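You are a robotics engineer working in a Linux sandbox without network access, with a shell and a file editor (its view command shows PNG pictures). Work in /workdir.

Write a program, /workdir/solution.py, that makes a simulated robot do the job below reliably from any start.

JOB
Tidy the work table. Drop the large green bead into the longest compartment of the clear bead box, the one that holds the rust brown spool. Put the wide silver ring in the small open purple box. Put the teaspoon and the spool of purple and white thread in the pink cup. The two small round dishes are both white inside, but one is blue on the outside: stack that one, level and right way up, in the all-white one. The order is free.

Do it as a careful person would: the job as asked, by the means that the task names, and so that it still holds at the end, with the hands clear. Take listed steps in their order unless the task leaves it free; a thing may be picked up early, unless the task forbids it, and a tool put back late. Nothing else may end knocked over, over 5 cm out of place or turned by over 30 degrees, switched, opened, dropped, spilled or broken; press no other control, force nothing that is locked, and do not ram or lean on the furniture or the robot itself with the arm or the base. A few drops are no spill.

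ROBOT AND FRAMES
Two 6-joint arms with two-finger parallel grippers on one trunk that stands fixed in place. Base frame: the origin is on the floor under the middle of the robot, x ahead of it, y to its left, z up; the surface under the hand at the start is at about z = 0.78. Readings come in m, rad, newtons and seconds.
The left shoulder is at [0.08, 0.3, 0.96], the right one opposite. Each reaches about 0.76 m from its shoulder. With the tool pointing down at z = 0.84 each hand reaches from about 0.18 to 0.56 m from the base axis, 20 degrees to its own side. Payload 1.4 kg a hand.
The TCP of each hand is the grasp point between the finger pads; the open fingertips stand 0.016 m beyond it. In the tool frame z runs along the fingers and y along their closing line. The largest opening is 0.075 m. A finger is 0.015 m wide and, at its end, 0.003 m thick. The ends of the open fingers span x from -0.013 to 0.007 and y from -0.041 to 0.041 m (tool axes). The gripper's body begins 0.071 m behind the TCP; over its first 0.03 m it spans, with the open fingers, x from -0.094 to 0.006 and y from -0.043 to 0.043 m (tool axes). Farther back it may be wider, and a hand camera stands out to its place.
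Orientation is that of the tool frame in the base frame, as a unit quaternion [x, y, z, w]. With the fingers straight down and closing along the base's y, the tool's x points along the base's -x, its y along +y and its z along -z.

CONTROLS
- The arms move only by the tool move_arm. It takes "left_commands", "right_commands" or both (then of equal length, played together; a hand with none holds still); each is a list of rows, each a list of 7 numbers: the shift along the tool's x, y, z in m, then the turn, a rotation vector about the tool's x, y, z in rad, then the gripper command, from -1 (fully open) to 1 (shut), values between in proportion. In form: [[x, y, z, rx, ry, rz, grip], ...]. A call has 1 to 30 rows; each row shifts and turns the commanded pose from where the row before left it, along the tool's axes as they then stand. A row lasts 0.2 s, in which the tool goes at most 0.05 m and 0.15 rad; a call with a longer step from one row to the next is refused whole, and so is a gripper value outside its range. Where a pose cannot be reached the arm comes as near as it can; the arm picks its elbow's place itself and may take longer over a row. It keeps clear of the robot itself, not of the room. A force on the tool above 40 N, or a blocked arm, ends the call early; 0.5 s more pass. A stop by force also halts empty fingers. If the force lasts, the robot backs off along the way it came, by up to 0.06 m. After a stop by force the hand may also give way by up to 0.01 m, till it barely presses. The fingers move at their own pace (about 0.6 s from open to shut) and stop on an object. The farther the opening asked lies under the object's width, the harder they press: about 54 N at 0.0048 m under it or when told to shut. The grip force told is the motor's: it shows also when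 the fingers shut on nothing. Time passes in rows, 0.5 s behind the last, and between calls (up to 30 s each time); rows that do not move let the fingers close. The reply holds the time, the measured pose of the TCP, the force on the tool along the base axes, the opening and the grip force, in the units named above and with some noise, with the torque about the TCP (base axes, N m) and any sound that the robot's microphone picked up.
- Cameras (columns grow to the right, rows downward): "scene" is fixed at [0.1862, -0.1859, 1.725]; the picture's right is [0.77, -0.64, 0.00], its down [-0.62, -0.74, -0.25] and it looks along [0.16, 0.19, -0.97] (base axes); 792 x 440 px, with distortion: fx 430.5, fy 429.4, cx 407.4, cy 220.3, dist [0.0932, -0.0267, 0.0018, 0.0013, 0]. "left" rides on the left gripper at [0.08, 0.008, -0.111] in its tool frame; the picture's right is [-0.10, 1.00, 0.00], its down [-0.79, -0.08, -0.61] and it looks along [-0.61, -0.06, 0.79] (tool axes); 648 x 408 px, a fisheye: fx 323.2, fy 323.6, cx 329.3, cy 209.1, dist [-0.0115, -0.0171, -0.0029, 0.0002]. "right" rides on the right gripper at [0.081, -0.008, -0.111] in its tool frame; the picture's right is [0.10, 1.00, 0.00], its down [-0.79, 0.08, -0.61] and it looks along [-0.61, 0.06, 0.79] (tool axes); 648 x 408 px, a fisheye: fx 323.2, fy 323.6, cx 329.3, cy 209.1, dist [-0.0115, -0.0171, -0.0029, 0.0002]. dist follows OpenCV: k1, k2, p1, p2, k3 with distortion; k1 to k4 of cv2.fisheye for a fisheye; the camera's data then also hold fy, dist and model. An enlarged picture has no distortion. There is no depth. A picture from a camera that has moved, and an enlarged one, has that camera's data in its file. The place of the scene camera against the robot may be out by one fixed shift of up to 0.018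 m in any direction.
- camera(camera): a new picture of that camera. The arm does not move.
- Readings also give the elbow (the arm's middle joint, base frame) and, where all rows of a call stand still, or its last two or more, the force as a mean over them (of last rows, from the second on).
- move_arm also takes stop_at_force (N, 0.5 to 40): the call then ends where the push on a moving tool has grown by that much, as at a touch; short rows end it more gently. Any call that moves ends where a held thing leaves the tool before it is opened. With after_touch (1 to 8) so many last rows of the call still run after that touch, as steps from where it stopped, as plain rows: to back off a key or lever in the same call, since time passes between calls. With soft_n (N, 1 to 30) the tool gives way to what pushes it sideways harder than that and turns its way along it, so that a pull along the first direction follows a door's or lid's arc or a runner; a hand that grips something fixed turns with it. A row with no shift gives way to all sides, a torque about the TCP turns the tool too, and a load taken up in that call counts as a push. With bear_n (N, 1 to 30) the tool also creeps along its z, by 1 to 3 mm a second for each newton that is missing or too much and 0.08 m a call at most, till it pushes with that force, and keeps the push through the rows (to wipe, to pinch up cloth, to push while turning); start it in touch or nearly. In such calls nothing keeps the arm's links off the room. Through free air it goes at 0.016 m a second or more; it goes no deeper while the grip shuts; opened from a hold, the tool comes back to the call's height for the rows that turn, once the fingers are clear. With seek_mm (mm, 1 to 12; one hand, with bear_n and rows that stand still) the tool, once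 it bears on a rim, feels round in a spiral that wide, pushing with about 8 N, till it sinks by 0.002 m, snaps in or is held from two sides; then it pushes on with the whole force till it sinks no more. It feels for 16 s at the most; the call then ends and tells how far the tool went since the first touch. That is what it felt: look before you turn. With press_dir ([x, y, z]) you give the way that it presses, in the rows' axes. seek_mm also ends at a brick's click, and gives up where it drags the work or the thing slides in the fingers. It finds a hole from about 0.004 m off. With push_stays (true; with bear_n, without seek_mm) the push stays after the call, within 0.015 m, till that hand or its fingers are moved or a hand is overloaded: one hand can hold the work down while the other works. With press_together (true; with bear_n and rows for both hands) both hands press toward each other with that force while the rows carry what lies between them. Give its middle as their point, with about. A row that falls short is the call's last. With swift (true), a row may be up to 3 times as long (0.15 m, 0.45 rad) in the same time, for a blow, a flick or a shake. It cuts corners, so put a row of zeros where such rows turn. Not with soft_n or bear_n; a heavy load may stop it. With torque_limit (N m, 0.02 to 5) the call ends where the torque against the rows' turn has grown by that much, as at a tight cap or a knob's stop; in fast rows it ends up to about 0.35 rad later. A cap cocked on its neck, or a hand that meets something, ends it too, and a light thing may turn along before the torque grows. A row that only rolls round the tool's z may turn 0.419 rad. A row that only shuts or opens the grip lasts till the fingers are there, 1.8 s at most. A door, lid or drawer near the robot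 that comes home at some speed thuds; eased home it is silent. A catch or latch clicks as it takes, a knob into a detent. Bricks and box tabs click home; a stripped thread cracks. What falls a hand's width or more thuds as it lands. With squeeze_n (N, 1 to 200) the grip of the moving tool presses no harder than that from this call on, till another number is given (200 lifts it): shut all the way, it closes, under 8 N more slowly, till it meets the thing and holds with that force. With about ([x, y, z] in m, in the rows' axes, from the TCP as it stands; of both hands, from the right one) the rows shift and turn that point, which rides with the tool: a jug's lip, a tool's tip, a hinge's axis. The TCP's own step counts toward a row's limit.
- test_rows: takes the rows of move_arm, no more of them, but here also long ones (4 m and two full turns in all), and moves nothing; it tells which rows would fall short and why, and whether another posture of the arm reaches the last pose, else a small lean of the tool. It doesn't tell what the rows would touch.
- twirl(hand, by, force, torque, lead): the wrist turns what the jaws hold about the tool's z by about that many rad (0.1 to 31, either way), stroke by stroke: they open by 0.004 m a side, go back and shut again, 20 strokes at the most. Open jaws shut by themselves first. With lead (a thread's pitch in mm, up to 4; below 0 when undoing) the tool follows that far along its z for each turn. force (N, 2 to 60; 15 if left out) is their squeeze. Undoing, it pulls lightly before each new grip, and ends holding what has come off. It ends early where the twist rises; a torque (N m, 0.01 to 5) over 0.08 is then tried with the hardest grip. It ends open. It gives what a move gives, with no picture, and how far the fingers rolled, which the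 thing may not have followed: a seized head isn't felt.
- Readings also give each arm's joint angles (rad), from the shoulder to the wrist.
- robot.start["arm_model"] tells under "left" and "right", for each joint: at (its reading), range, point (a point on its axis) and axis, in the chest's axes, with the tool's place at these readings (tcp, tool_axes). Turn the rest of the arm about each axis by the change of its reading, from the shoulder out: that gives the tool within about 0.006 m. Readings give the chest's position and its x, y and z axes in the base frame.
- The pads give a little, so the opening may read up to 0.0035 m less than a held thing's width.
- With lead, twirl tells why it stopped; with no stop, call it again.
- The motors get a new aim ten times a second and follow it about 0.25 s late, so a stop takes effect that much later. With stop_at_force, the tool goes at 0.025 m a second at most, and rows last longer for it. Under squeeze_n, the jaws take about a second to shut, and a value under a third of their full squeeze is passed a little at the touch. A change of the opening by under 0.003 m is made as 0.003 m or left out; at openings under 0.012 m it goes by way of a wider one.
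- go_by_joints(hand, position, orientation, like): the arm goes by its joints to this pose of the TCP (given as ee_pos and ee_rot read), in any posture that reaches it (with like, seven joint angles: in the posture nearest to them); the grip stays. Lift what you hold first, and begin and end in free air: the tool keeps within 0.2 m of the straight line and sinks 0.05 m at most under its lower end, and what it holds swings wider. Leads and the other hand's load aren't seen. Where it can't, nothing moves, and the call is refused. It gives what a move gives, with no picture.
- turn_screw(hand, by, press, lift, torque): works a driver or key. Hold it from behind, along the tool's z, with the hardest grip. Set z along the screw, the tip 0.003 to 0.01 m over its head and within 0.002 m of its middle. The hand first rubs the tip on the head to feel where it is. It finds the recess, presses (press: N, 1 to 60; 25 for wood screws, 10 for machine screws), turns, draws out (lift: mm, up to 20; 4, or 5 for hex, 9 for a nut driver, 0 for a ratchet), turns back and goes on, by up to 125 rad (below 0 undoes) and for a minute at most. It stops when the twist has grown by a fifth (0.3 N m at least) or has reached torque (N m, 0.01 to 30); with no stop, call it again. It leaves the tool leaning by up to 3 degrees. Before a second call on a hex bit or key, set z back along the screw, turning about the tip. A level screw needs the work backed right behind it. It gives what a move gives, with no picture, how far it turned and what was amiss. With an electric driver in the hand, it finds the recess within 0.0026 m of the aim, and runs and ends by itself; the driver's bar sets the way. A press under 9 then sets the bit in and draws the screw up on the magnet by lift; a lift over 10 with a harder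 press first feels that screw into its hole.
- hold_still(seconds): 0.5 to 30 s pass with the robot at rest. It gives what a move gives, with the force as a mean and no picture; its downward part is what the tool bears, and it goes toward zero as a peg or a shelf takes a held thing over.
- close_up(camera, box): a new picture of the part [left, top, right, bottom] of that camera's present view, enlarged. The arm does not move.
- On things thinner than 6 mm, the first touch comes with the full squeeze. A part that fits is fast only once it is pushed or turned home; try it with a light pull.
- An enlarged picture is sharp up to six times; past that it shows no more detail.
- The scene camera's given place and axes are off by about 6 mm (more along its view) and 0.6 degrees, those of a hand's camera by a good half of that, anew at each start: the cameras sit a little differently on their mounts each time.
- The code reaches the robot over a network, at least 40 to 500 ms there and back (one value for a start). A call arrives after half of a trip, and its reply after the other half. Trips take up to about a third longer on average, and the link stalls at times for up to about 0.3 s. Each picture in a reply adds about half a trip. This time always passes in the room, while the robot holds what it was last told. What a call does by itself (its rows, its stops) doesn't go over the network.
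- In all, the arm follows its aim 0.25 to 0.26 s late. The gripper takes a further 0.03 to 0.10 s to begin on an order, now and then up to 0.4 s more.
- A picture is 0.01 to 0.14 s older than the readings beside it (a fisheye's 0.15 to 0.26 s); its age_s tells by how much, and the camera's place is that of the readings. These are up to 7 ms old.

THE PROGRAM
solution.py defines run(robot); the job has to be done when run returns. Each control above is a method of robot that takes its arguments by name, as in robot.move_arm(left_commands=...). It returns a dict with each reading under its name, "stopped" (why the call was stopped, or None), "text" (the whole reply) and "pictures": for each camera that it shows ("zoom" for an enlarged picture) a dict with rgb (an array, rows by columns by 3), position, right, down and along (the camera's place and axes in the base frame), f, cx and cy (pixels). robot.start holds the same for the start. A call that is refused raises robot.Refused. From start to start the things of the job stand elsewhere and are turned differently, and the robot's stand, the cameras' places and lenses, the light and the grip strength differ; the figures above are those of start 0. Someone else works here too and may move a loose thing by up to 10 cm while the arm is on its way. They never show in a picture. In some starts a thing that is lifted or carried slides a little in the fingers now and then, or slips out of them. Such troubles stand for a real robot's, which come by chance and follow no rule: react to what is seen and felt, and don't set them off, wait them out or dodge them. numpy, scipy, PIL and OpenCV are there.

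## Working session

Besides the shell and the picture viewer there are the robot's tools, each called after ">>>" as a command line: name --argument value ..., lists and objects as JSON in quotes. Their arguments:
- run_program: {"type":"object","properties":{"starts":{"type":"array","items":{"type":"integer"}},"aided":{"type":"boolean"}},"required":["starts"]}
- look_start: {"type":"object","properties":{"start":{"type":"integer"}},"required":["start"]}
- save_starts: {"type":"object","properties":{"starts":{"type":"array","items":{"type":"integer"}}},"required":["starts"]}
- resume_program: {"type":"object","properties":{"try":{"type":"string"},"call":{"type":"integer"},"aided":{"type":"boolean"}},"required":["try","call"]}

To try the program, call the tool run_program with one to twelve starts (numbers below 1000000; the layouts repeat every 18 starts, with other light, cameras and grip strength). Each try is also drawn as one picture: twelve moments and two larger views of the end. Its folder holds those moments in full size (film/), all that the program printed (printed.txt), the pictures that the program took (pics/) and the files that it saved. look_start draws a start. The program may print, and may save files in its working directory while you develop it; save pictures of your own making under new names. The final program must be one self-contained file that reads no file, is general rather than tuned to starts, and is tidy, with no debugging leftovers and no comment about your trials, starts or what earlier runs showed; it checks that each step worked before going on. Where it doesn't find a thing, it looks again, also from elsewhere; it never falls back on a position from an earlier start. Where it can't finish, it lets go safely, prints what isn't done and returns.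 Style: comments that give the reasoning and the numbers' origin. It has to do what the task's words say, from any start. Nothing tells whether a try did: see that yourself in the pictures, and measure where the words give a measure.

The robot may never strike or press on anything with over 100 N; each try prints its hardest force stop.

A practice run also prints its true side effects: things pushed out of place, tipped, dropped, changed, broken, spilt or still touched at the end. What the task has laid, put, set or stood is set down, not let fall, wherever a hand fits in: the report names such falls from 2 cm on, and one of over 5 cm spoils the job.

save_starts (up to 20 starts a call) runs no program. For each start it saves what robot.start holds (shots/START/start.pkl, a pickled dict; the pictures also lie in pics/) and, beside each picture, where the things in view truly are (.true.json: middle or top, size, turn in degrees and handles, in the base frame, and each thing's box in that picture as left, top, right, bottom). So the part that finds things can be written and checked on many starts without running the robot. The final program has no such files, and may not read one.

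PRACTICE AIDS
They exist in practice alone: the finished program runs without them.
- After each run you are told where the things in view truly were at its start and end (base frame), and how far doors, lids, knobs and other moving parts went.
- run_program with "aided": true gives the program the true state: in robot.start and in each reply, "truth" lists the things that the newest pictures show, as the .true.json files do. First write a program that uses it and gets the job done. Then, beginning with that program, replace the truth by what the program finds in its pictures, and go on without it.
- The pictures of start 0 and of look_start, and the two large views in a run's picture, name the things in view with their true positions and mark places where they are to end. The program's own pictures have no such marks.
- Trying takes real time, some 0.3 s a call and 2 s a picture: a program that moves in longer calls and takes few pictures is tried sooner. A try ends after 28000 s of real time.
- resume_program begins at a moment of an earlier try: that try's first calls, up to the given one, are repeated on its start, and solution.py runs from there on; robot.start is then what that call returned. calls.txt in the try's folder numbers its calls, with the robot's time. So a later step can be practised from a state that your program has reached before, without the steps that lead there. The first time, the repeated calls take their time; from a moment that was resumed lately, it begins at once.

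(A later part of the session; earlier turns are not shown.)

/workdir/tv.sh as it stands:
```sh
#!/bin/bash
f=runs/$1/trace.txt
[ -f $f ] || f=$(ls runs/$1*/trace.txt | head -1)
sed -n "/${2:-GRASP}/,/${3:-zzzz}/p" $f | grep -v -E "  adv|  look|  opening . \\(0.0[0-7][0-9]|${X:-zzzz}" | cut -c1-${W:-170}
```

```bash
cd /workdir && cat src/f_work.py && cat src/c_things.py
```

```text
# ------------------------------------------------------------------ taking and putting

def holds(arm):
    return arm.opening > 0.0008     # shut on nothing the fingers read zero


def check_grip(arm):
    if not holds(arm):
        raise Setback(f"the {arm.held.name} has left the fingers")


def approach(bench, arm, option):
    """Travel to the first stop of the way in. False if the robot would not go the whole course."""
    course = option.course(arm)
    return bench.travel(arm, course[0], course[1:])


def take(bench, job):
    """Take the job's thing and lift it. Returns the arm that holds it."""
    for _ in range(8):
        bench.park(*bench.arms)
        _, arm, grasp = plan_grasp(bench, job)
        if grasp is None:
            raise Setback(f"no hand can take the {job.name} where it lies")
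        before = dict(bench.things)
        arm.set_opening(job.opening)
        if not approach(bench, arm, grasp):
            continue
        views = [arm.look()]
        bench.notice_changes(views)
        if bench.in_sight(job.name, views) and all(apart(before[name], bench.things[name]) < 0.01 for name in before):
            break
    else:
        raise Setback(f"no hand gets to the {job.name}")
    arm.shunned.append((arm.intended, 4))       # should this go fail, the next is rather made in another way
    planned = before[job.name]

    def aim():      # the grasp moves along with the thing
        now = bench.things[job.name]
        swing = now.axes @ planned.axes.T
        if np.linalg.norm(turn_between(planned.axes, now.axes)) > 0.3 or apart(planned, now) > 0.015:
            raise Setback(f"the {job.name} is not where it was")
        return now.middle + swing @ (grasp.tcps - planned.middle), swing @ grasp.axes

    tcp, axes = aim()
    arm.advance(tcp + grasp.way[1], axes, 0.07)
    if not bench.follow_up(job.name, [arm.look()]):
        raise Setback(f"the {job.name} is not where it was")
    tcp, axes = aim()
    if not all(arm.advance(tcp + offset, axes, 0.04) for offset in (*grasp.way[1:], 0)):
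        raise Setback(f"something is in the way to the {job.name}")
    arm.set_opening(0.0, job.squeeze)
    if not job.width[0] < arm.opening < job.width[1]:
        raise Setback(f"the fingers have not closed on the {job.name}")
    # Closing centres the thing between the pads; along them it is where the hand has got to.
    arm.held = bench.things.pop(job.name).into(tcp + axes @ ((arm.pose[0] - tcp) @ axes * [1, 0, 1]), axes)
    arm.taken_at, arm.way_back = (tcp, axes, arm.held), [tcp + grasp.go]
    arm.come_out()
    check_grip(arm)
    return arm


def post_watcher(bench, arm, point):
    """A hand's own camera sees a long thing end on, so the other hand comes to look at this point from
    the side, from where it leaves the first one room to go on. Returns its view, in a list, if it can."""
    watcher, ahead = bench.other(arm), arm.pose[1][:, 2]
    for _ in range(3):
        views = bench.look_at(point, 0.6, [watcher], [ahead, -ahead])
        if not views or arm.allows(np.array(arm.ahead)):
            return views
        watcher.shunned.append((watcher.intended, np.inf))
    bench.park(watcher)
    return []


def look_on(bench, watcher, beside):
    """Add a view of the watching hand to its earlier ones. It has not moved, so bare metal shows as what has changed."""
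    beside.append(bench.look(watcher))
    if len(beside) > 2:
        beside[-1].take_changes_for("silver", beside[:2])


def close_in(bench, arm, job, place, beside):
    """At the first stops of the way to the goal, see how the goal stands and how the thing is held,
    and mend the plan. Returns the place, or None if the hand has to come anew."""
    for stop in range(job.looks):
        if stop and not arm.advance(place.tcps + place.way[stop], place.axes):
            return None
        check_grip(arm)
        view = arm.look()
        if beside:
            look_on(bench, bench.other(arm), beside)
        elif job.watched and not stop:
            beside += post_watcher(bench, arm, bench.things[job.goal].position + 0.11 * UP)
        was, now = arm.carried(), job.in_hand(bench, arm, view, beside)
        if now is not None:
            arm.held = now.into(*arm.pose)
        bench.notice_changes([view, *beside[-1:]])
        if not stop and not bench.in_sight(job.goal, [view, *beside]):
            return None
        place = plan_place(bench, arm, job, arm.held, stop)[1]
        # At the last stop the thing is too near its goal for more than a small correction.
        if place is None or stop == job.looks - 1 and apart(was, arm.carried()) > 0.012:
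            return None
        if np.linalg.norm(place.tcps + place.way[stop] - arm.pose[0]) > 0.03 or np.linalg.norm(turn_between(arm.pose[1], place.axes)) > 0.6:
            return None
        if not arm.advance(place.tcps + place.way[stop], place.axes):
            return None
    return place


def put(bench, arm, job):
    """Carry the held thing to its goal and set it down. Returns the watching hand's view of the outcome, if any."""
    for _ in range(8):
        arm.come_out()
        bench.park(bench.other(arm))
        place, beside = plan_place(bench, arm, job, arm.held)[1], []
        if place is None:
            break
        if not approach(bench, arm, place):
            continue
        first, place = arm.intended, close_in(bench, arm, job, place, beside)
        arm.shunned.append((first, 2))
        if place is not None and all(arm.advance(place.tcps + offset, place.axes, 0.04) for offset in place.way[job.looks:]):
            arm.advance(place.tcps, place.axes, 0.03)       # if it stops short here, it rests already
            check_grip(arm)
            let_go(bench, arm, place.tcps + place.go)
            if len(beside) > 2:     # back where the watching hand first saw it, the hand is no change
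                arm.slide(place.tcps + place.way[0])
                look_on(bench, bench.other(arm), beside)
                return beside[-1:]
            return []
    raise Setback(f"the {job.name} cannot be put down as it is held")


def let_go(bench, arm, way_out):
    arm.set_opening(arm.opening + 0.009)
    bench.things[arm.held.name], arm.held, arm.way_back = arm.carried(), None, [way_out]
    arm.come_out()


def lay_down(bench, arm):
    """Set the held thing down on a spot from which it can be taken anew, or else right under the hand."""
    bench.park(bench.other(arm))
    job = next(job for job in JOBS if job.name == arm.held.name)
    any(approach(bench, arm, plan_laying(bench, arm, job)) for _ in range(3))
    bench.laid_anew.add(job.name)
    arm.look()
    (tcp, axes), thing = arm.kin.pose(arm.intended), arm.carried()
    drop = thing.at(thing.shape.points)[:, 2].min() - bench.ground(thing.middle) - 0.002
    for rest in (0.04, 0.025, 0.01, 0.0):
        if rest < drop and not arm.advance(tcp - (drop - rest) * UP, axes):
            break
    let_go(bench, arm, arm.pose[0] - 0.04 * axes[:, 2] + 0.02 * UP)


def clear_hands(bench):
    """Take the hands out from among the things, empty, and park them."""
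    for _ in range(3):
        try:
            for arm in bench.arms:
                if arm.held:
                    arm.send([STILL] * 3)           # lets the fingers shut if the thing is gone
                    if not holds(arm):
                        bench.things[arm.held.name], arm.held = arm.carried(), None
                if not arm.held and arm.asked_opening == 0:
                    arm.set_opening(arm.opening + 0.012)
                arm.come_out()
                if arm.held:
                    lay_down(bench, arm)
            bench.park(*bench.arms)
            return
        except Setback as setback:
            print(f"Setback: {setback}.")


def is_done(bench, job, beside=()):
    """Whether the job's thing rests in its goal, by the watching hand's view or else by looks from two or three sides."""
    for views in itertools.chain([beside] if beside else [], bench.look_round(job.spot(bench), job.elevations)):
        thing = job.resting(bench, views) if job.sees_goal(bench, views) else None
        if thing is not None:
            bench.things[job.name], bench.inside[job.name] = thing, job.goal
            return True
    return False


def do(bench, job, amiss):
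    """Up to five goes at one job, given what was amiss with it before. Returns what still is, or None once it is seen to be done."""
    if any(name not in bench.inside for name in job.after):
        return f"it has to go in after the {job.after[0]}"
    for arm in bench.arms:
        arm.shunned = []
    for _ in range(5):
        try:
            if job.goal not in bench.things and not bench.find_again(job.goal):
                return f"the {job.goal} is nowhere to be seen"
            if amiss or job.name not in bench.things:
                found = bench.find_again(job.name)
                # It may have fallen into its goal, or have lain there unseen.
                if not found or np.linalg.norm((bench.things[job.name].middle - job.spot(bench))[:2]) < 0.07:
                    if is_done(bench, job):
                        return None
                if not found:
                    return "it is nowhere to be seen"
            if is_done(bench, job, put(bench, take(bench, job), job)):
                return None
            amiss = f"it is not seen to rest in the {job.goal}"
        except Setback as setback:
            amiss = str(setback)
        print(f"Setback with the {job.name}: {amiss}.")
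        clear_hands(bench)
    return amiss


def run(robot):
    bench, amiss = Bench(robot), {}
    try:
        bench.survey()
        for name in sorted({name for job in JOBS for name in (job.name, job.goal)} - set(bench.things)):
            bench.find_again(name)      # before any hand goes down, since it could be in the way
        for job in 2 * JOBS:            # what fails at first gets a second turn
            if job.name not in bench.inside:
                amiss[job] = do(bench, job, amiss.get(job))
    except Setback as setback:
        print(f"Setback: {setback}.")
    clear_hands(bench)
    for job in JOBS:
        if job.name in bench.inside:
            print(f"The {job.name} is in the {job.goal}.")
        else:
            print(f"Not done: the {job.name} in the {job.goal}; {amiss.get(job, 'the work broke off')}.")
# ------------------------------------------------------------------ the things

def circle(radius, z, count=24):
    return radius * level(np.arange(count) * 2 * np.pi / count) + z * UP


def circles(*profile):
    return np.concatenate([circle(radius, z) for radius, z in profile])


def block_edges(middle, half):
    """Points along a block's edges, which a fisheye shows bent."""
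    points = np.stack(grid(*[np.linspace(-1, 1, 5)] * 3), -1)
    return np.unique(middle + half * points[(np.abs(points) == 1).sum(1) >= 2], axis=0)


def lathed(profile, thickness, order=(0, 1, 2)):
    """Distance to a wall of this thickness whose line (radius, z) is turned about the z axis."""
    starts, steps = np.array(profile[:-1]), np.diff(profile, axis=0)

    def distance(points):
        x, y, z = (points[..., k] for k in order)
        r, nearest = np.hypot(x, y), np.inf
        for (r0, z0), (dr, dz) in zip(starts, steps):
            along = np.clip(((r - r0) * dr + (z - z0) * dz) / (dr * dr + dz * dz), 0, 1)
            nearest = np.minimum(nearest, np.hypot(r - r0 - along * dr, z - z0 - along * dz))
        return nearest - thickness / 2
    return distance


def blocks(*corners):
    """Distance to blocks, each given by its lowest and its highest corner."""
    def distance(points):
        nearest = np.inf
        for low, high in corners:
            beyond = np.maximum(low - points, points - high)
            nearest = np.minimum(nearest, np.linalg.norm(np.maximum(beyond, 0), axis=-1) + np.minimum(beyond.max(-1), 0))
        return nearest
    return distance


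class Shape:
    """A kind of thing in its own frame, which has its origin under the thing's middle.

    layers: for each colour the convex parts that show in it. hole: a part that does not.
    distance: of points from the solid thing. period: the turn after which it looks the same.
    unseen: parts that take up room but are not looked for."""

    def __init__(self, layers, distance, period=0.0, hole=None, unseen=()):
        self.layers, self.distance, self.period, self.hole = layers, distance, period, hole
        shown = np.concatenate([part for parts in layers.values() for part in parts])
        self.points = np.concatenate([shown, *unseen])
        self.radius = np.hypot(*shown[:, :2].T).max()
        self.middle = (shown[:, 2].min() + shown[:, 2].max()) / 2 * UP

    def signed_parts(self, colour):
        return [(1, part) for part in self.layers[colour]] + ([] if self.hole is None else [(-1, self.hole)])


DISH_RADIUS, DISH_HEIGHT = 0.055, 0.024
DISH_WALL = lathed([(0.0, 0.003), (0.032, 0.003), (0.0535, 0.0225)], 0.005)
CUP_FLOOR, CUP_HEIGHT, CUP_INSIDE = 0.004, 0.075, (0.0255, 0.039)    # inside radius at floor and rim
SPOOL_RADIUS, SPOOL_HALF = 0.019, 0.0455
BOX_FLOOR = 0.003
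# The teaspoon's handle as (x, height, half width), and its bowl.
HANDLE = np.array([[-0.070, 0.002, 0.004], [-0.052, 0.002, 0.0047], [-0.010, 0.009, 0.0035], [0.025, 0.0125, 0.0025]])
HANDLE_PARTS = [np.array([[x, side * half, z + up] for x, z, half in HANDLE[k:k + 2] for side in (-1, 1) for up in (-0.001, 0.001)])
                for k in range(3)]
BOWL = np.concatenate([circle(1, 0) * [0.023, 0.0145, 0] + [0.047, 0, 0.012],
                       circle(1, 0, 12) * [0.012, 0.0075, 0] + [0.047, 0, 0.003]])
# The bead box: the long compartment runs along x; its spool lies toward -x.
CASE_HALF, CASE_HEIGHT, CELL_Y, CELL_HALF = np.array([0.121, 0.086]), 0.038, -0.0215, 0.020
RUST_MIDDLE = np.array([-0.044, CELL_Y, 0.033])

SHAPES = {
    "bead": Shape({"green": [circles((0.0055, 0.0), (0.0085, 0.004), (0.0085, 0.010), (0.0055, 0.014))]},
                  lathed([(0.0, 0.007), (0.002, 0.007)], 0.014)),
    "ring": Shape({"silver": [circles((0.0145, 0.003), (0.013, 0.006))]},
                  lathed([(0.0115, 0.0029), (0.0115, 0.0031)], 0.006), hole=circle(0.009, 0.005)),
    "purple box": Shape({"purple": [block_edges([0, 0, 0.013], [0.043, 0.043, 0.013])]},
                        blocks(([-0.043, -0.043, 0], [0.043, 0.043, BOX_FLOOR]),
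                               *[([-0.043, y, 0], [0.043, y + 0.003, 0.026]) for y in (-0.043, 0.04)],
                               *[([x, -0.043, 0], [x + 0.003, 0.043, 0.026]) for x in (-0.043, 0.04)]), np.pi / 2),
    "cup": Shape({"pink": [circles((0.028, 0.0), (0.0415, CUP_HEIGHT))]},
                 lathed([(0.0, 0.0025), (0.027, 0.0025), (0.0405, 0.0735)], 0.003)),
    "spool": Shape({"spool": [circles((0.012, -SPOOL_HALF), *[(0.0185, x) for x in np.linspace(-0.039, 0.039, 4)],
                                      (0.012, SPOOL_HALF))[:, [2, 0, 1]] + SPOOL_RADIUS * UP]},
                   lambda p: lathed([(0.013, -0.04), (0.013, 0.04)], 0.012, (1, 2, 0))(p - SPOOL_RADIUS * UP), np.pi),
    # What shows of the spool and the spoon once they stand in the cup.
    "spool's top": Shape({"yellow": [circle(0.013, 0.0)]}, None),
    "spoon's handle": Shape({"silver": HANDLE_PARTS[:2]}, None),
    "spoon": Shape({"silver": [BOWL, *HANDLE_PARTS]},
                   blocks(([-0.07, -0.005, 0], [-0.02, 0.005, 0.008]), ([-0.02, -0.004, 0.005], [0.025, 0.004, 0.014]),
                          ([0.025, -0.0145, 0], [0.07, 0.0145, 0.014])), 2 * np.pi),
    "white dish": Shape({"white": [circles((0.033, 0.0), (DISH_RADIUS, DISH_HEIGHT))]}, DISH_WALL),
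    "blue dish": Shape({"white": [circle(DISH_RADIUS, DISH_HEIGHT)]}, DISH_WALL, unseen=[circle(0.033, 0.0)]),
    "bead box": Shape({"clear": [np.concatenate([block_edges([0, 0, 0], [*CASE_HALF - 0.004, 0]),
                                                 block_edges([0, 0, CASE_HEIGHT], [*CASE_HALF, 0])])],
                       "rust": [block_edges(RUST_MIDDLE, [0.042, 0.015, 0.002])]},
                      blocks(([*-CASE_HALF, 0], [CASE_HALF[0], CELL_Y - CELL_HALF, CASE_HEIGHT]),
                             ([-CASE_HALF[0], CELL_Y + CELL_HALF, 0], [*CASE_HALF, CASE_HEIGHT]),
                             ([*-CASE_HALF, 0], [0, 0, CASE_HEIGHT]), ([*-CASE_HALF, 0], [*CASE_HALF, 0.002]),
                             ([CASE_HALF[0] - 0.005, -CASE_HALF[1], 0], [*CASE_HALF, CASE_HEIGHT])), 2 * np.pi),
}


class Thing:
    """A thing at a pose: its origin and its axes as columns."""

    def __init__(self, name, position, axes):
        self.name, self.shape, self.position, self.axes = name, SHAPES[name], position, axes
        self.contrast = self.seen = 0.0     # how well it matched, and how much of it was in sight

    def at(self, points):
        return self.position + points @ self.axes.T

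    @property
    def middle(self):
        return self.at(self.shape.middle)

    def own(self, points):
        return (points - self.position) @ self.axes

    def distance(self, points):
        return self.shape.distance(self.own(points))

    def into(self, tcp, axes):
        """This thing, posed in a tool's axes."""
        return Thing(self.name, (self.position - tcp) @ axes, axes.T @ self.axes)

    def out_of(self, tcp, axes):
        """This thing, posed in a tool's axes, back in the base frame."""
        return Thing(self.name, tcp + axes @ self.position, axes @ self.axes)

    @property
    def level_ways(self):
        return ANY_WAY[[0, 1, 5] if self.shape.period else [0, 1]]

    def moved(self, shift, swing=(0, 0, 0)):
        """This thing shifted, and turned about its middle."""
        axes = turn(swing) @ self.axes
        return Thing(self.name, self.middle + shift - axes @ self.shape.middle, axes)

    def outlines(self, view, colour):
        return [(sign, cv2.convexHull(view.pixels(self.at(part)).astype(np.float32))[:, 0])
                for sign, part in self.shape.signed_parts(colour)]

    def silhouette(self, view, colour):
        mask = np.zeros(view.clear.shape, np.uint8)
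        for sign, outline in self.outlines(view, colour):
            cv2.fillConvexPoly(mask, np.round(outline * 8).astype(np.int32), int(sign > 0), shift=3)
        return mask


def stances(name):
    """The thing over the origin, in each way that it can come to rest."""
    lying = Thing(name, np.zeros(3), np.eye(3))
    return [lying, lying.moved((SPOOL_HALF - SPOOL_RADIUS) * UP, [0, -np.pi / 2, 0])] if name == "spool" else [lying]


def apart(a, b):
    """How far the points of a thing are from where they were, allowing for its symmetry."""
    return cdist(a.at(a.shape.points), b.at(b.shape.points)).min(1).max()


# ------------------------------------------------------------------ finding things

# A thing that is there shows a contrast of 0.55 to 0.95; look-alikes mostly under 0.5, and 0.6 at the most.
FAIR, SURE, CERTAIN = 0.4, 0.55, 0.68
# The ways a fit may move a thing, each by a first step: shifts, then turns.
ANY_WAY = np.diag([0.003, 0.003, 0.003, 0.05, 0.05, 0.05])


def sum_inside(row_sums, outline):
    """The sum of an image inside a convex outline, from its running sums along the
    rows (Green's theorem). It changes smoothly with the outline, which a fit needs."""
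    closed = np.concatenate([outline, outline[:1]])
    marks = np.concatenate([[0], np.cumsum(np.linalg.norm(np.diff(closed, axis=0), axis=1))])
    at = np.linspace(0, marks[-1], 161)
    x, y = np.interp(at, marks, closed[:, 0]), np.interp(at, marks, closed[:, 1])
    return map_coordinates(row_sums, [(y[1:] + y[:-1]) / 2 + 1, (x[1:] + x[:-1]) / 2 + 0.5],
                           order=1, mode="nearest") @ np.diff(y)


def telling(view, others):
    """How much each pixel tells: nothing where it shows the hand or another known thing."""
    weight = view.clear.astype(np.float32)
    for other in others:
        for colour in other.shape.layers:
            weight *= 1 - other.silhouette(view, colour) * view.colour(colour)
    return weight


def fit(thing, views, ways, others=()):
    return best_fit([thing], views, ways, others)


def best_fit(guesses, views, ways, others):
    """Move the best of the guesses in the given ways till its outlines best enclose its colours."""
    weights = [telling(view, others) for view in views]
    sums = [(view, colour, np.pad((2 * view.colour(colour) - 1) * weight, 1).cumsum(1))
            for view, weight in zip(views, weights) for colour in guesses[0].shape.layers]

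    def match(trial):
        return sum(sign * sum_inside(row_sums, outline) for view, colour, row_sums in sums
                   for sign, outline in trial.outlines(view, colour))

    def cost(x):    # the first term holds back what the pictures do not tell
        return 0.5 * x @ x - match(thing.moved(*np.split(x @ ways, 2)))

    thing, x = max(guesses, key=match), np.zeros(len(ways))
    for size in (1.5, 0.5):
        x = minimize(cost, x, method="Nelder-Mead", options={
            "initial_simplex": x + size * np.vstack([np.zeros(len(x)), np.eye(len(x))]),
            "xatol": 0.05, "fatol": 1.0, "maxfev": 60 * len(x)}).x
    return judged(thing.moved(*np.split(x @ ways, 2)), views, weights)


def judged(thing, views, weights):
    """Note how much more of its colour lies within the thing's outline than just outside."""
    contrasts = []
    for colour in thing.shape.layers:
        inside, round_it, seen = np.zeros(2), np.zeros(2), [0.0]
        for view, weight in zip(views, weights):
            mask = thing.silhouette(view, colour)
            band = (cv2.dilate(mask, np.ones((13, 13), np.uint8)) - cv2.dilate(mask, np.ones((3, 3), np.uint8))) * view.clear
            inside += (view.colour(colour) * weight * mask).sum(), (weight * mask).sum()
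            round_it += (view.colour(colour) * weight * band).sum(), band.sum()
            area = sum(sign * cv2.contourArea(outline) for sign, outline in thing.outlines(view, colour))
            seen.append(min(1.0, (weight * mask).sum() / (area + 1)))
        contrasts.append((inside[0] / (inside[1] + 10) - round_it[0] / (round_it[1] + 10), max(seen)))
    thing.contrast, thing.seen = np.mean(contrasts, 0)
    return thing


def best_views(thing, views):
    """The five views that show the most of a thing."""
    points = thing.at(thing.shape.points)[None]
    return sorted(views, key=lambda view: -view.sees(points).mean() ** 2 * view.sharpness(thing.middle))[:5]


def likely_places(stance, views, low, high, ground, others, count=3):
    """Where between the corners low and high a thing may stand so, at the heights that ground
    gives: the best matches of its outline from above with the mean of the views' colours."""
    shape = stance.shape
    step = 0.002 if shape.radius < 0.1 else 0.004
    half = int((shape.radius + 0.012) / step)
    points = plane_points(np.subtract(low, half * step), np.add(high, half * step), step, stance.middle[2])
    points[..., 2] += ground(points)
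    weights = [telling(view, others) for view in views]
    maps = {colour: overhead(views, [view.colour(colour) for view in views], points, weights) for colour in shape.layers}
    headings = np.arange(0, shape.period + 1e-6, 0.006 / shape.radius)
    scores = []
    for heading in headings:
        score = 0
        for colour in shape.layers:
            mask = np.zeros((2 * half + 1,) * 2, np.uint8)
            for sign, part in shape.signed_parts(colour):
                flat = (stance.at(part) @ turn(heading * UP).T)[:, 1::-1] / step + half
                cv2.fillConvexPoly(mask, cv2.convexHull(np.round(flat * 8).astype(np.int32)), int(sign > 0), shift=3)
            band = cv2.dilate(mask, np.ones((9, 9), np.uint8)) - mask
            score += cv2.matchTemplate(maps[colour], (mask / mask.sum() - band / band.sum()).astype(np.float32), cv2.TM_CCORR)
        scores.append(score)
    best, turned, places = np.max(scores, 0), np.argmax(scores, 0), []
    for _ in range(count):
        i, j = np.unravel_index(best.argmax(), best.shape)
        if best[i, j] < 0.1:
            break
        places.append(stance.moved(points[i + half, j + half] - stance.middle, headings[turned[i, j]] * UP))
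        cv2.circle(best, (int(j), int(i)), int(shape.radius / step), 0, -1)
    return places


def candidates(name, views, low, high, ground, others):
    """All fair matches of a thing standing on that ground, the best first."""
    found = [fit(guess, best_views(guess, views), guess.level_ways, others)
             for stance in stances(name) for guess in likely_places(stance, views, low, high, ground, others)]
    return sorted((thing for thing in found if thing.contrast > FAIR and thing.seen > 0.4), key=lambda thing: -thing.contrast)


def rust_in_place(case, views):
    """Whether the bead box has stayed, by its rust brown spool. The box itself has too faint an outline for a view
    or two. From low down the walls hide up to three quarters of the spool, but what shows must be in its place."""
    area = inside = round_about = 0
    for view in views:
        place, rust = case.silhouette(view, "rust") * view.clear, view.colour("rust") * view.clear
        surround = view.covered([case.at(block_edges(RUST_MIDDLE, [0.1, 0.05, 0.002]))])
        area, inside, round_about = area + place.sum(), inside + (rust * place).sum(), round_about + (rust * surround).sum()
    return inside > max(0.15 * area, 0.5 * round_about, 10)


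def rim_pixels(view, middle):
    """Going outward from a dish's bright middle, the first steep fall in brightness on each line."""
    spokes = view.pixels(middle) + np.arange(10, 200)[:, None, None] * circle(1, 0, 120)[:, :2]
    light, clear = (cv2.remap(image, spokes.astype(np.float32), None, cv2.INTER_LINEAR)
                    for image in (view.light, view.clear.astype(np.float32)))
    fall = light[:-4] - light[4:]
    edge = (fall[:-1] > 0.1) & (fall[:-1] > fall[1:]) & np.minimum.accumulate(clear > 0.99)[5:]
    return spokes[edge.argmax(0) + 2, np.arange(120)][edge.any(0)]


def fit_rim(dish, views):
    """Fit a dish's place and slant to the edge of its white inside, which stands out against glare and
    grey walls too. Its contrast is then the share of the rim in which such an edge was found."""
    def gaps(x):    # in pixels, from each edge point to the rim
        rim = dish.moved(*np.split(x @ ANY_WAY[:5], 2)).at(circle(DISH_RADIUS - 0.001, DISH_HEIGHT, 90))
        return np.concatenate([
            np.interp(heading_of(found - middle), heading_of(outline), np.hypot(*outline.T), period=2 * np.pi)
            - np.hypot(*(found - middle).T) for view, middle, found in zip(views, middles, edges)
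            for outline in [view.pixels(rim) - middle]])

    middles = [view.pixels(dish.at(DISH_HEIGHT * UP)) for view in views]
    edges, x = [rim_pixels(view, dish.at(DISH_HEIGHT * UP)) for view in views], np.zeros(5)
    for noise in (8.0, 3.0, 1.0):
        x = least_squares(lambda x: np.append(softened(gaps(x)[:, None] / noise), 0.6 * x), x, max_nfev=20).x
    new = dish.moved(*np.split(x @ ANY_WAY[:5], 2))
    new.contrast = (np.abs(gaps(x)) < 1.5).sum() / (120 * len(views))
    return new


class Slab:
    """A level rectangle that things can lie on: it encloses the large patches of its
    colour, or only the one under a thing that stands on it."""

    def __init__(self, colour, views, top, under=None):
        points = plane_points(REACH_LOW, REACH_HIGH, 0.004, top)
        weights = [telling(view, [under] if under else []) for view in views]
        patch = overhead(views, [view.colour(colour) for view in views], points, weights) > 0.5
        near = np.linalg.norm(points - under.position, axis=-1) < under.shape.radius if under else np.ones_like(patch)
        patch = patch | near if under else patch
        _, labels, stats, _ = cv2.connectedComponentsWithStats(
            cv2.morphologyEx(patch.astype(np.uint8), cv2.MORPH_OPEN, np.ones((4, 4), np.uint8)))
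        kept = [label for label in np.unique(labels[near]) if label and stats[label, cv2.CC_STAT_AREA] > 300]
        middle, size, angle = cv2.minAreaRect(points[np.isin(labels, kept)][:, :2].astype(np.float32)) if kept else ((0, 0), (0, 0), 0)
        self.middle, self.half, self.axes = np.array([*middle, top]), np.array(size) / 2 + 0.003, turn(rad(angle) * UP)

    def beside(self, points):
        """How far points lie outside its edges."""
        return (np.abs((points - self.middle) @ self.axes)[..., :2] - self.half).max(-1)
```

```bash
cd /workdir && cat runs/022_start10/printed.txt | cut -c1-200; W=170 X="PLACE|prospect" ./tv.sh 022_start10 "blue dish" | head -150
```

```text
Setback with the blue dish: the right arm was stopped: stopped in row 7 (right hand): the held thing left the tool; the commanded pose is now the measured one.
Setback with the blue dish: something is in the way to the blue dish.
Setback with the blue dish: the right arm was stopped: stopped in row 10 (right hand): the held thing left the tool; the commanded pose is now the measured one.
Setback with the blue dish: the blue dish is not where it was.
Setback with the blue dish: the blue dish is not where it was.
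Setback with the spool: the left arm was stopped: stopped in row 8 (left hand): the held thing left the tool; the commanded pose is now the measured one.
Setback with the spool: something is in the way to the spool.
Setback with the blue dish: the blue dish is not where it was.
Setback with the blue dish: the blue dish is not where it was.
Setback with the blue dish: the blue dish is not where it was.
Setback with the blue dish: the blue dish is not where it was.
Setback with the blue dish: the blue dish is not where it was.
The bead is in the bead box.
The ring is in the purple box.
Not done: the blue dish in the white dish; the blue dish is not where it was.
The spool is in the cup.
The spoon is in the cup.
calls 498 cpu 136
 48 p22  92.3 survey blue dish [ 0.707 -0.235  0.827] c0.94 s1.00 err(-1.0 0.1 12.9)
 48 p22  92.3 survey white dish [ 0.471 -0.345  0.792] c0.93 s1.00 err(0.4 0.5 0.0)
 48 p22  92.3 survey spoon [ 0.343 -0.064  0.787] c0.70 s1.00 err(1.1 -0.6 0.2) 1
 48 p22  92.3 survey ring [0.404 0.136 0.784] c0.65 s1.00 err(1.4 -1.4 1.5)
 48 p22  92.3 GRASP bead -15 left [0.443 0.181 0.797] h0 t0 camz+111 cpu2
 52 p23 128.5 follow_up True bead [0.444 0.179 0.787] c0.98 s1.00 err(1.6 -1.0 0.0)
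 54 p24 132.4 follow_up True bead [0.444 0.179 0.787] c0.96 s1.00 err(1.6 -0.6 0.0)
 58 p24 140.5   opening l (0.0, 25) 0.0173 22.1 [0.4437 0.1818 0.7965]
 64 p26 151.3 follow_up True bead box [0.711 0.05  0.784] c0.74 s1.00 err(0.7 -0.1 -2.0) 1
 70 p26 161.8 BLOCKED l (-2.9 2.2 -7.1) lead (1.4 -0.5 -2.9) z0.8678 F [1. 0. 3.]
 75 p27 169.5 follow_up True bead box [0.711 0.05  0.784] c0.74 s1.00 err(0.7 -0.1 -2.0) 1
 84 p29 184.3 RELEASE bead [0.712 0.009 0.84 ] c0.00 s0.00 err(-0.4 0.7 -0.8) low0.831 tilt 63
 92 p31 197.8 follow_up True bead box [0.711 0.05  0.784] c0.74 s1.00 err(0.7 -0.1 -2.0) 1
 92 p31 197.8 DONE bead True bead [ 0.721 -0.018  0.793] c0.92 s1.00 err(0.5 -1.5 0.0)
 96 p31 208.5 GRASP ring -2 left [0.405 0.136 0.796] h0 t0 camz+111 cpu2
100 p32 217.6 follow_up True ring [0.404 0.136 0.784] c0.74 s1.00 err(1.0 -1.4 1.5)
103 p33 222.7 follow_up True ring [0.404 0.135 0.784] c0.79 s1.00 err(1.5 -1.5 1.5)
107 p33 230.8   opening l (0.0, 25) 0.0268 23.0 [0.4054 0.1367 0.7967]
111 p34 238.0 follow_up True purple box [0.503 0.07  0.793] c0.91 s0.99 err(2.3 -0.4 0.0) 1
118 p36 250.0 RELEASE ring [0.503 0.07  0.795] c0.00 s0.00 err(0.8 -1.3 1.9) low0.788 tilt 24
126 p38 263.7 follow_up True purple box [0.503 0.069 0.793] c0.82 s1.00 err(1.8 -1.2 0.0) -1
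126 p38 263.7 DONE ring True ring [0.504 0.069 0.788] c0.64 s1.00 err(1.3 -1.2 1.5)
128 p38 269.2 GRASP blue dish 4 right [ 0.651 -0.254  0.826] h22 t48 camz+74 cpu0
129 p38 270.6   opening r (0.02,) 0.0203 0.0 [ 0.2484 -0.5233  0.9823]
132 p39 274.4 follow_up True blue dish [ 0.709 -0.235  0.827] c0.95 s1.00 err(0.5 0.5 12.9)
134 p40 278.2 follow_up True blue dish [ 0.705 -0.235  0.827] c0.88 s0.90 err(-3.2 0.4 12.9)
141 p40 290.8   opening r (0.0, 45) 0.0018 60.3 [ 0.6525 -0.2519  0.8314]
142 p40 293.0 SETBACK in take the right arm was stopped: stopped in row 7 (right hand): the held thing left the tool; the commanded pose is now the measured one
147 p40 301.7 find_again blue dish
153 p42 309.7 found True blue dish [ 0.714 -0.225  0.827] c0.94 s1.00 err(1.0 0.5 12.9)
155 p42 315.4 GRASP blue dish 4 right [ 0.655 -0.228  0.826] h7 t48 camz+74 cpu0
156 p42 316.7   opening r (0.02,) 0.02 0.1 [ 0.2472 -0.5224  0.9766]
159 p43 320.7 follow_up True blue dish [ 0.714 -0.225  0.827] c0.96 s1.00 err(0.9 0.3 12.9)
163 p44 326.9 follow_up True blue dish [ 0.709 -0.225  0.827] c0.87 s0.90 err(-3.7 0.3 12.9)
164 p44 329.4 BLOCKED r (-4.8 0.9 -8.5) lead (4.3 -0.2 15.0) z0.8608 F [ 5. -0. -1.]
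164 p44 329.4 SETBACK in take something is in the way to the blue dish
168 p44 337.5 find_again blue dish
174 p46 347.6 found True blue dish [ 0.714 -0.224  0.827] c0.91 s1.00 err(1.0 1.4 12.9)
176 p46 354.7 GRASP blue dish 2 right [ 0.656 -0.212  0.826] h-7 t48 camz+74 cpu0
177 p46 355.7   opening r (0.02,) 0.02 0.0 [ 0.2466 -0.5183  0.9813]
180 p47 359.9 follow_up True blue dish [ 0.713 -0.225  0.827] c0.87 s1.00 err(0.1 0.0 12.9)
186 p49 368.5 follow_up True blue dish [ 0.714 -0.226  0.827] c0.83 s0.91 err(0.6 -0.7 12.9)
191 p49 377.6   opening r (0.0, 45) 0.002 60.4 [ 0.6597 -0.2143  0.8306]
194 p49 383.6 SETBACK in travel the right arm was stopped: stopped in row 10 (right hand): the held thing left the tool; the commanded pose is now the measured one
199 p49 394.5 find_again blue dish
205 p51 403.6 found True blue dish [ 0.575 -0.36   0.804] c0.70 s1.00 err(2.8 -0.8 6.0)
207 p51 409.6 GRASP blue dish 11 right [ 0.53  -0.399  0.803] h44 t47 camz+74 cpu0
208 p51 411.7   opening r (0.02,) 0.02 0.1 [ 0.2467 -0.5253  0.9809]
211 p52 414.8 follow_up True blue dish [ 0.582 -0.363  0.804] c0.58 s1.00 err(9.5 -4.1 6.0)
214 p53 419.5 follow_up False blue dish [ 0.582 -0.363  0.804] c0.58 s1.00 err(9.5 -4.1 6.0)
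214 p53 419.5 SETBACK in take the blue dish is not where it was
217 p53 426.1 find_again blue dish
223 p55 436.7 found True blue dish [ 0.574 -0.36   0.804] c0.72 s0.99 err(2.1 -0.7 6.0)
225 p55 442.6 GRASP blue dish 11 right [ 0.525 -0.392  0.803] h37 t48 camz+74 cpu0
226 p55 443.7   opening r (0.02,) 0.02 0.0 [ 0.2458 -0.5218  0.9789]
229 p56 446.7 follow_up True blue dish [ 0.583 -0.363  0.804] c0.55 s1.00 err(11.4 -4.3 6.0)
231 p57 450.5 follow_up False blue dish [ 0.583 -0.363  0.804] c0.55 s1.00 err(11.4 -4.3 6.0)
231 p57 450.5 SETBACK in take the blue dish is not where it was
234 p57 457.4 GRASP spool 0 left [ 0.323 -0.213  0.805] h-14 t33 camz+127 cpu3
238 p58 468.8 follow_up True spool [ 0.351 -0.206  0.799] c0.82 s1.00 err(1.1 -0.6 0.0) 0
240 p59 472.6 follow_up True spool [ 0.35  -0.206  0.799] c0.80 s1.00 err(0.4 -0.8 0.0) -1
245 p59 482.5   opening l (0.0, 25) 0.038 21.0 [ 0.322  -0.2137  0.8045]
246 p59 485.4 SETBACK in take the left arm was stopped: stopped in row 8 (left hand): the held thing left the tool; the commanded pose is now the measured one
251 p59 496.9 find_again spool
257 p61 504.2 found True spool [ 0.353 -0.234  0.799] c0.86 s1.00 err(1.8 -0.2 0.0) -0
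259 p61 508.4 GRASP spool -5 left [ 0.324 -0.238  0.805] h-21 t33 camz+127 cpu3
263 p62 519.5 follow_up True spool [ 0.352 -0.234  0.799] c0.81 s1.00 err(1.3 -0.3 0.0) -0
267 p63 525.7 follow_up True spool [ 0.353 -0.234  0.799] c0.80 s1.00 err(1.5 -0.2 0.0) -0
268 p63 528.2 BLOCKED l (-0.0 4.5 -8.2) lead (1.8 -2.5 2.7) z0.8492 F [-2.  8. -0.]
268 p63 528.2 SETBACK in take something is in the way to the spool
272 p63 539.1 find_again spool
278 p65 546.5 found True spool [ 0.353 -0.234  0.799] c0.83 s1.00 err(1.7 -0.3 0.0) -0
280 p65 551.2 GRASP spool -9 left [ 0.323 -0.239  0.805] h-21 t33 camz+127 cpu3
284 p66 562.2 follow_up True spool [ 0.352 -0.234  0.799] c0.82 s1.00 err(0.9 -0.5 0.0) -1
288 p67 568.4 follow_up True spool [ 0.352 -0.234  0.799] c0.79 s1.00 err(1.5 -0.3 0.0) -0
293 p67 578.2   opening l (0.0, 25) 0.038 21.3 [ 0.3229 -0.2386  0.803 ]
303 p70 593.7 HOLD moved 7.9 turn 3.4 spool [ 0.51  -0.153  0.929] c0.49 s0.97 err(1.9 -1.2 -3.7) -3 tilt 94 89
303 p70 593.7 follow_up True cup [ 0.506 -0.155  0.818] c0.69 s1.00 err(-0.8 -2.6 -0.5)
310 p73 603.8 HOLD moved 1.8 turn 0.6 spool [ 0.503 -0.15   0.912] c0.42 s0.97 err(1.7 -1.9 -2.1) -3 tilt 96 88
319 p74 619.8 RELEASE spool [ 0.504 -0.15   0.833] c0.00 s0.00 err(2.3 -2.4 -3.2) -4 low0.786 tilt 88
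327 p76 633.8 follow_up True cup [ 0.509 -0.153  0.818] c0.82 s0.73 err(1.7 -0.6 -0.5)
327 p76 633.8 DONE spool True spool [ 0.505 -0.152  0.827] c0.00 s0.00 err(1.3 -0.6 -2.0) -68
331 p76 645.2 GRASP spoon 0 right [ 0.331 -0.085  0.795] h59 t39 camz+34 cpu3
335 p77 654.2 follow_up True spoon [ 0.342 -0.065  0.787] c0.84 s0.93 err(0.0 -2.2 0.2) 0
337 p78 657.9 follow_up True spoon [ 0.345 -0.061  0.787] c0.80 s0.99 err(2.6 1.9 0.2) 0
341 p78 666.4   opening r (0.0, 25) 0.0061 34.0 [ 0.3315 -0.0812  0.7965]
349 p80 682.0 follow_up True cup [ 0.508 -0.152  0.818] c0.73 s0.75 err(0.6 -0.0 -0.5)
360 p84 696.4 HOLD moved 13.7 turn 8.4 spoon [ 0.501 -0.179  0.965] c0.76 s0.99 err(3.8 -0.4 -1.3) 1 tilt 98 98
365 p86 704.7 HOLD moved 1.6 turn 0.1 spoon [ 0.5   -0.182  0.936] c0.76 s0.93 err(2.8 -0.1 0.3) 42 tilt 90 90
371 p87 715.9 RELEASE spoon [ 0.501 -0.175  0.865] c0.00 s0.00 err(3.6 0.3 -0.1) -63 low0.795 tilt 89
375 p88 722.7 follow_up True cup [ 0.505 -0.154  0.818] c0.77 s0.74 err(0.2 0.3 -0.5)
375 p88 722.7 DONE spoon True spoon [ 0.484 -0.173  0.866] c0.00 s0.00 err(-11.4 5.9 12.2) -61
375 p88 722.7 find_again blue dish
385 p90 743.5 found True blue dish [ 0.574 -0.36   0.804] c0.70 s0.99 err(2.2 -0.9 6.0)
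387 p90 749.4 GRASP blue dish 11 right [ 0.53  -0.399  0.803] h44 t47 camz+74 cpu0
388 p90 750.9   opening r (0.02,) 0.0202 0.1 [ 0.2443 -0.5251  0.9772]
391 p91 753.9 follow_up True blue dish [ 0.581 -0.362  0.804] c0.58 s0.99 err(9.4 -3.4 6.0)
394 p92 758.8 follow_up False blue dish [ 0.581 -0.362  0.804] c0.58 s0.99 err(9.4 -3.4 6.0)
394 p92 758.8 SETBACK in take the blue dish is not where it was
397 p92 765.7 find_again blue dish
403 p94 776.1 found True blue dish [ 0.574 -0.359  0.804] c0.73 s1.00 err(2.3 -0.3 6.0)
405 p94 781.9 GRASP blue dish 11 right [ 0.525 -0.392  0.803] h37 t48 camz+74 cpu0
406 p94 782.9   opening r (0.02,) 0.0202 0.0 [ 0.246  -0.525   0.9762]
409 p95 785.9 follow_up False blue dish [ 0.574 -0.359  0.804] c0.54 s0.98 err(2.3 -0.3 6.0)
409 p95 785.9 find_again blue dish
417 p97 800.5 found True blue dish [ 0.575 -0.36   0.804] c0.69 s1.00 err(2.7 -1.1 6.0)
419 p97 806.3 GRASP blue dish 11 right [ 0.526 -0.393  0.803] h37 t48 camz+74 cpu0
420 p97 807.4   opening r (0.02,) 0.0202 0.1 [ 0.2466 -0.5236  0.9747]
423 p98 810.3 follow_up False blue dish [ 0.575 -0.36   0.804] c0.56 s0.99 err(2.7 -1.1 6.0)
427 p99 816.2 follow_up False blue dish [ 0.575 -0.36   0.804] c0.56 s0.99 err(2.7 -1.1 6.0)
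427 p99 816.2 SETBACK in take the blue dish is not where it was
430 p99 823.0 find_again blue dish
436 p101 833.7 found True blue dish [ 0.574 -0.36   0.804] c0.70 s0.99 err(2.3 -1.2 6.0)
438 p101 839.5 GRASP blue dish 11 right [ 0.535 -0.404  0.803] h52 t48 camz+74 cpu0
439 p101 840.5   opening r (0.02,) 0.0202 0.1 [ 0.2447 -0.5252  0.9754]
442 p102 843.5 follow_up True blue dish [ 0.58  -0.361  0.804] c0.58 s1.00 err(7.8 -1.7 6.0)
445 p103 848.6 follow_up False blue dish [ 0.58  -0.361  0.804] c0.58 s1.00 err(7.8 -1.7 6.0)
445 p103 848.6 SETBACK in take the blue dish is not where it was
448 p103 855.2 find_again blue dish
454 p105 865.8 found True blue dish [ 0.574 -0.36   0.804] c0.72 s0.99 err(2.3 -0.9 6.0)
456 p105 871.6 GRASP blue dish 7 right [ 0.53  -0.399  0.803] h44 t47 camz+74 cpu0
457 p105 872.6   opening r (0.02,) 0.0202 0.0 [ 0.2468 -0.5235  0.9735]
460 p106 875.6 follow_up True blue dish [ 0.582 -0.362  0.804] c0.56 s1.00 err(10.3 -2.6 6.0)
463 p107 880.5 follow_up False blue dish [ 0.582 -0.362  0.804] c0.56 s1.00 err(10.3 -2.6 6.0)
463 p107 880.5 SETBACK in take the blue dish is not where it was
466 p107 887.3 find_again blue dish
472 p109 897.7 found True blue dish [ 0.574 -0.359  0.804] c0.71 s1.00 err(2.4 -0.4 6.0)
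474 p109 903.5 GRASP blue dish 7 right [ 0.525 -0.392  0.803] h37 t48 camz+74 cpu0
475 p109 904.6   opening r (0.02,) 0.0202 0.0 [ 0.2442 -0.5265  0.9748]
478 p110 907.6 follow_up False blue dish [ 0.574 -0.359  0.804] c0.55 s0.98 err(2.4 -0.4 6.0)
478 p110 907.6 find_again blue dish
486 p112 922.6 found True blue dish [ 0.574 -0.36   0.804] c0.71 s1.00 err(2.3 -1.1 6.0)
488 p112 928.5 GRASP blue dish 7 right [ 0.525 -0.393  0.803] h37 t48 camz+74 cpu0
489 p112 929.5   opening r (0.02,) 0.0202 0.1 [ 0.2439 -0.5236  0.976 ]
492 p113 932.5 follow_up True blue dish [ 0.583 -0.364  0.804] c0.55 s1.00 err(11.4 -4.6 6.0)
495 p114 937.4 follow_up False blue dish [ 0.583 -0.364  0.804] c0.55 s1.00 err(11.4 -4.6 6.0)
495 p114 937.4 SETBACK in take the blue dish is not where it was
```

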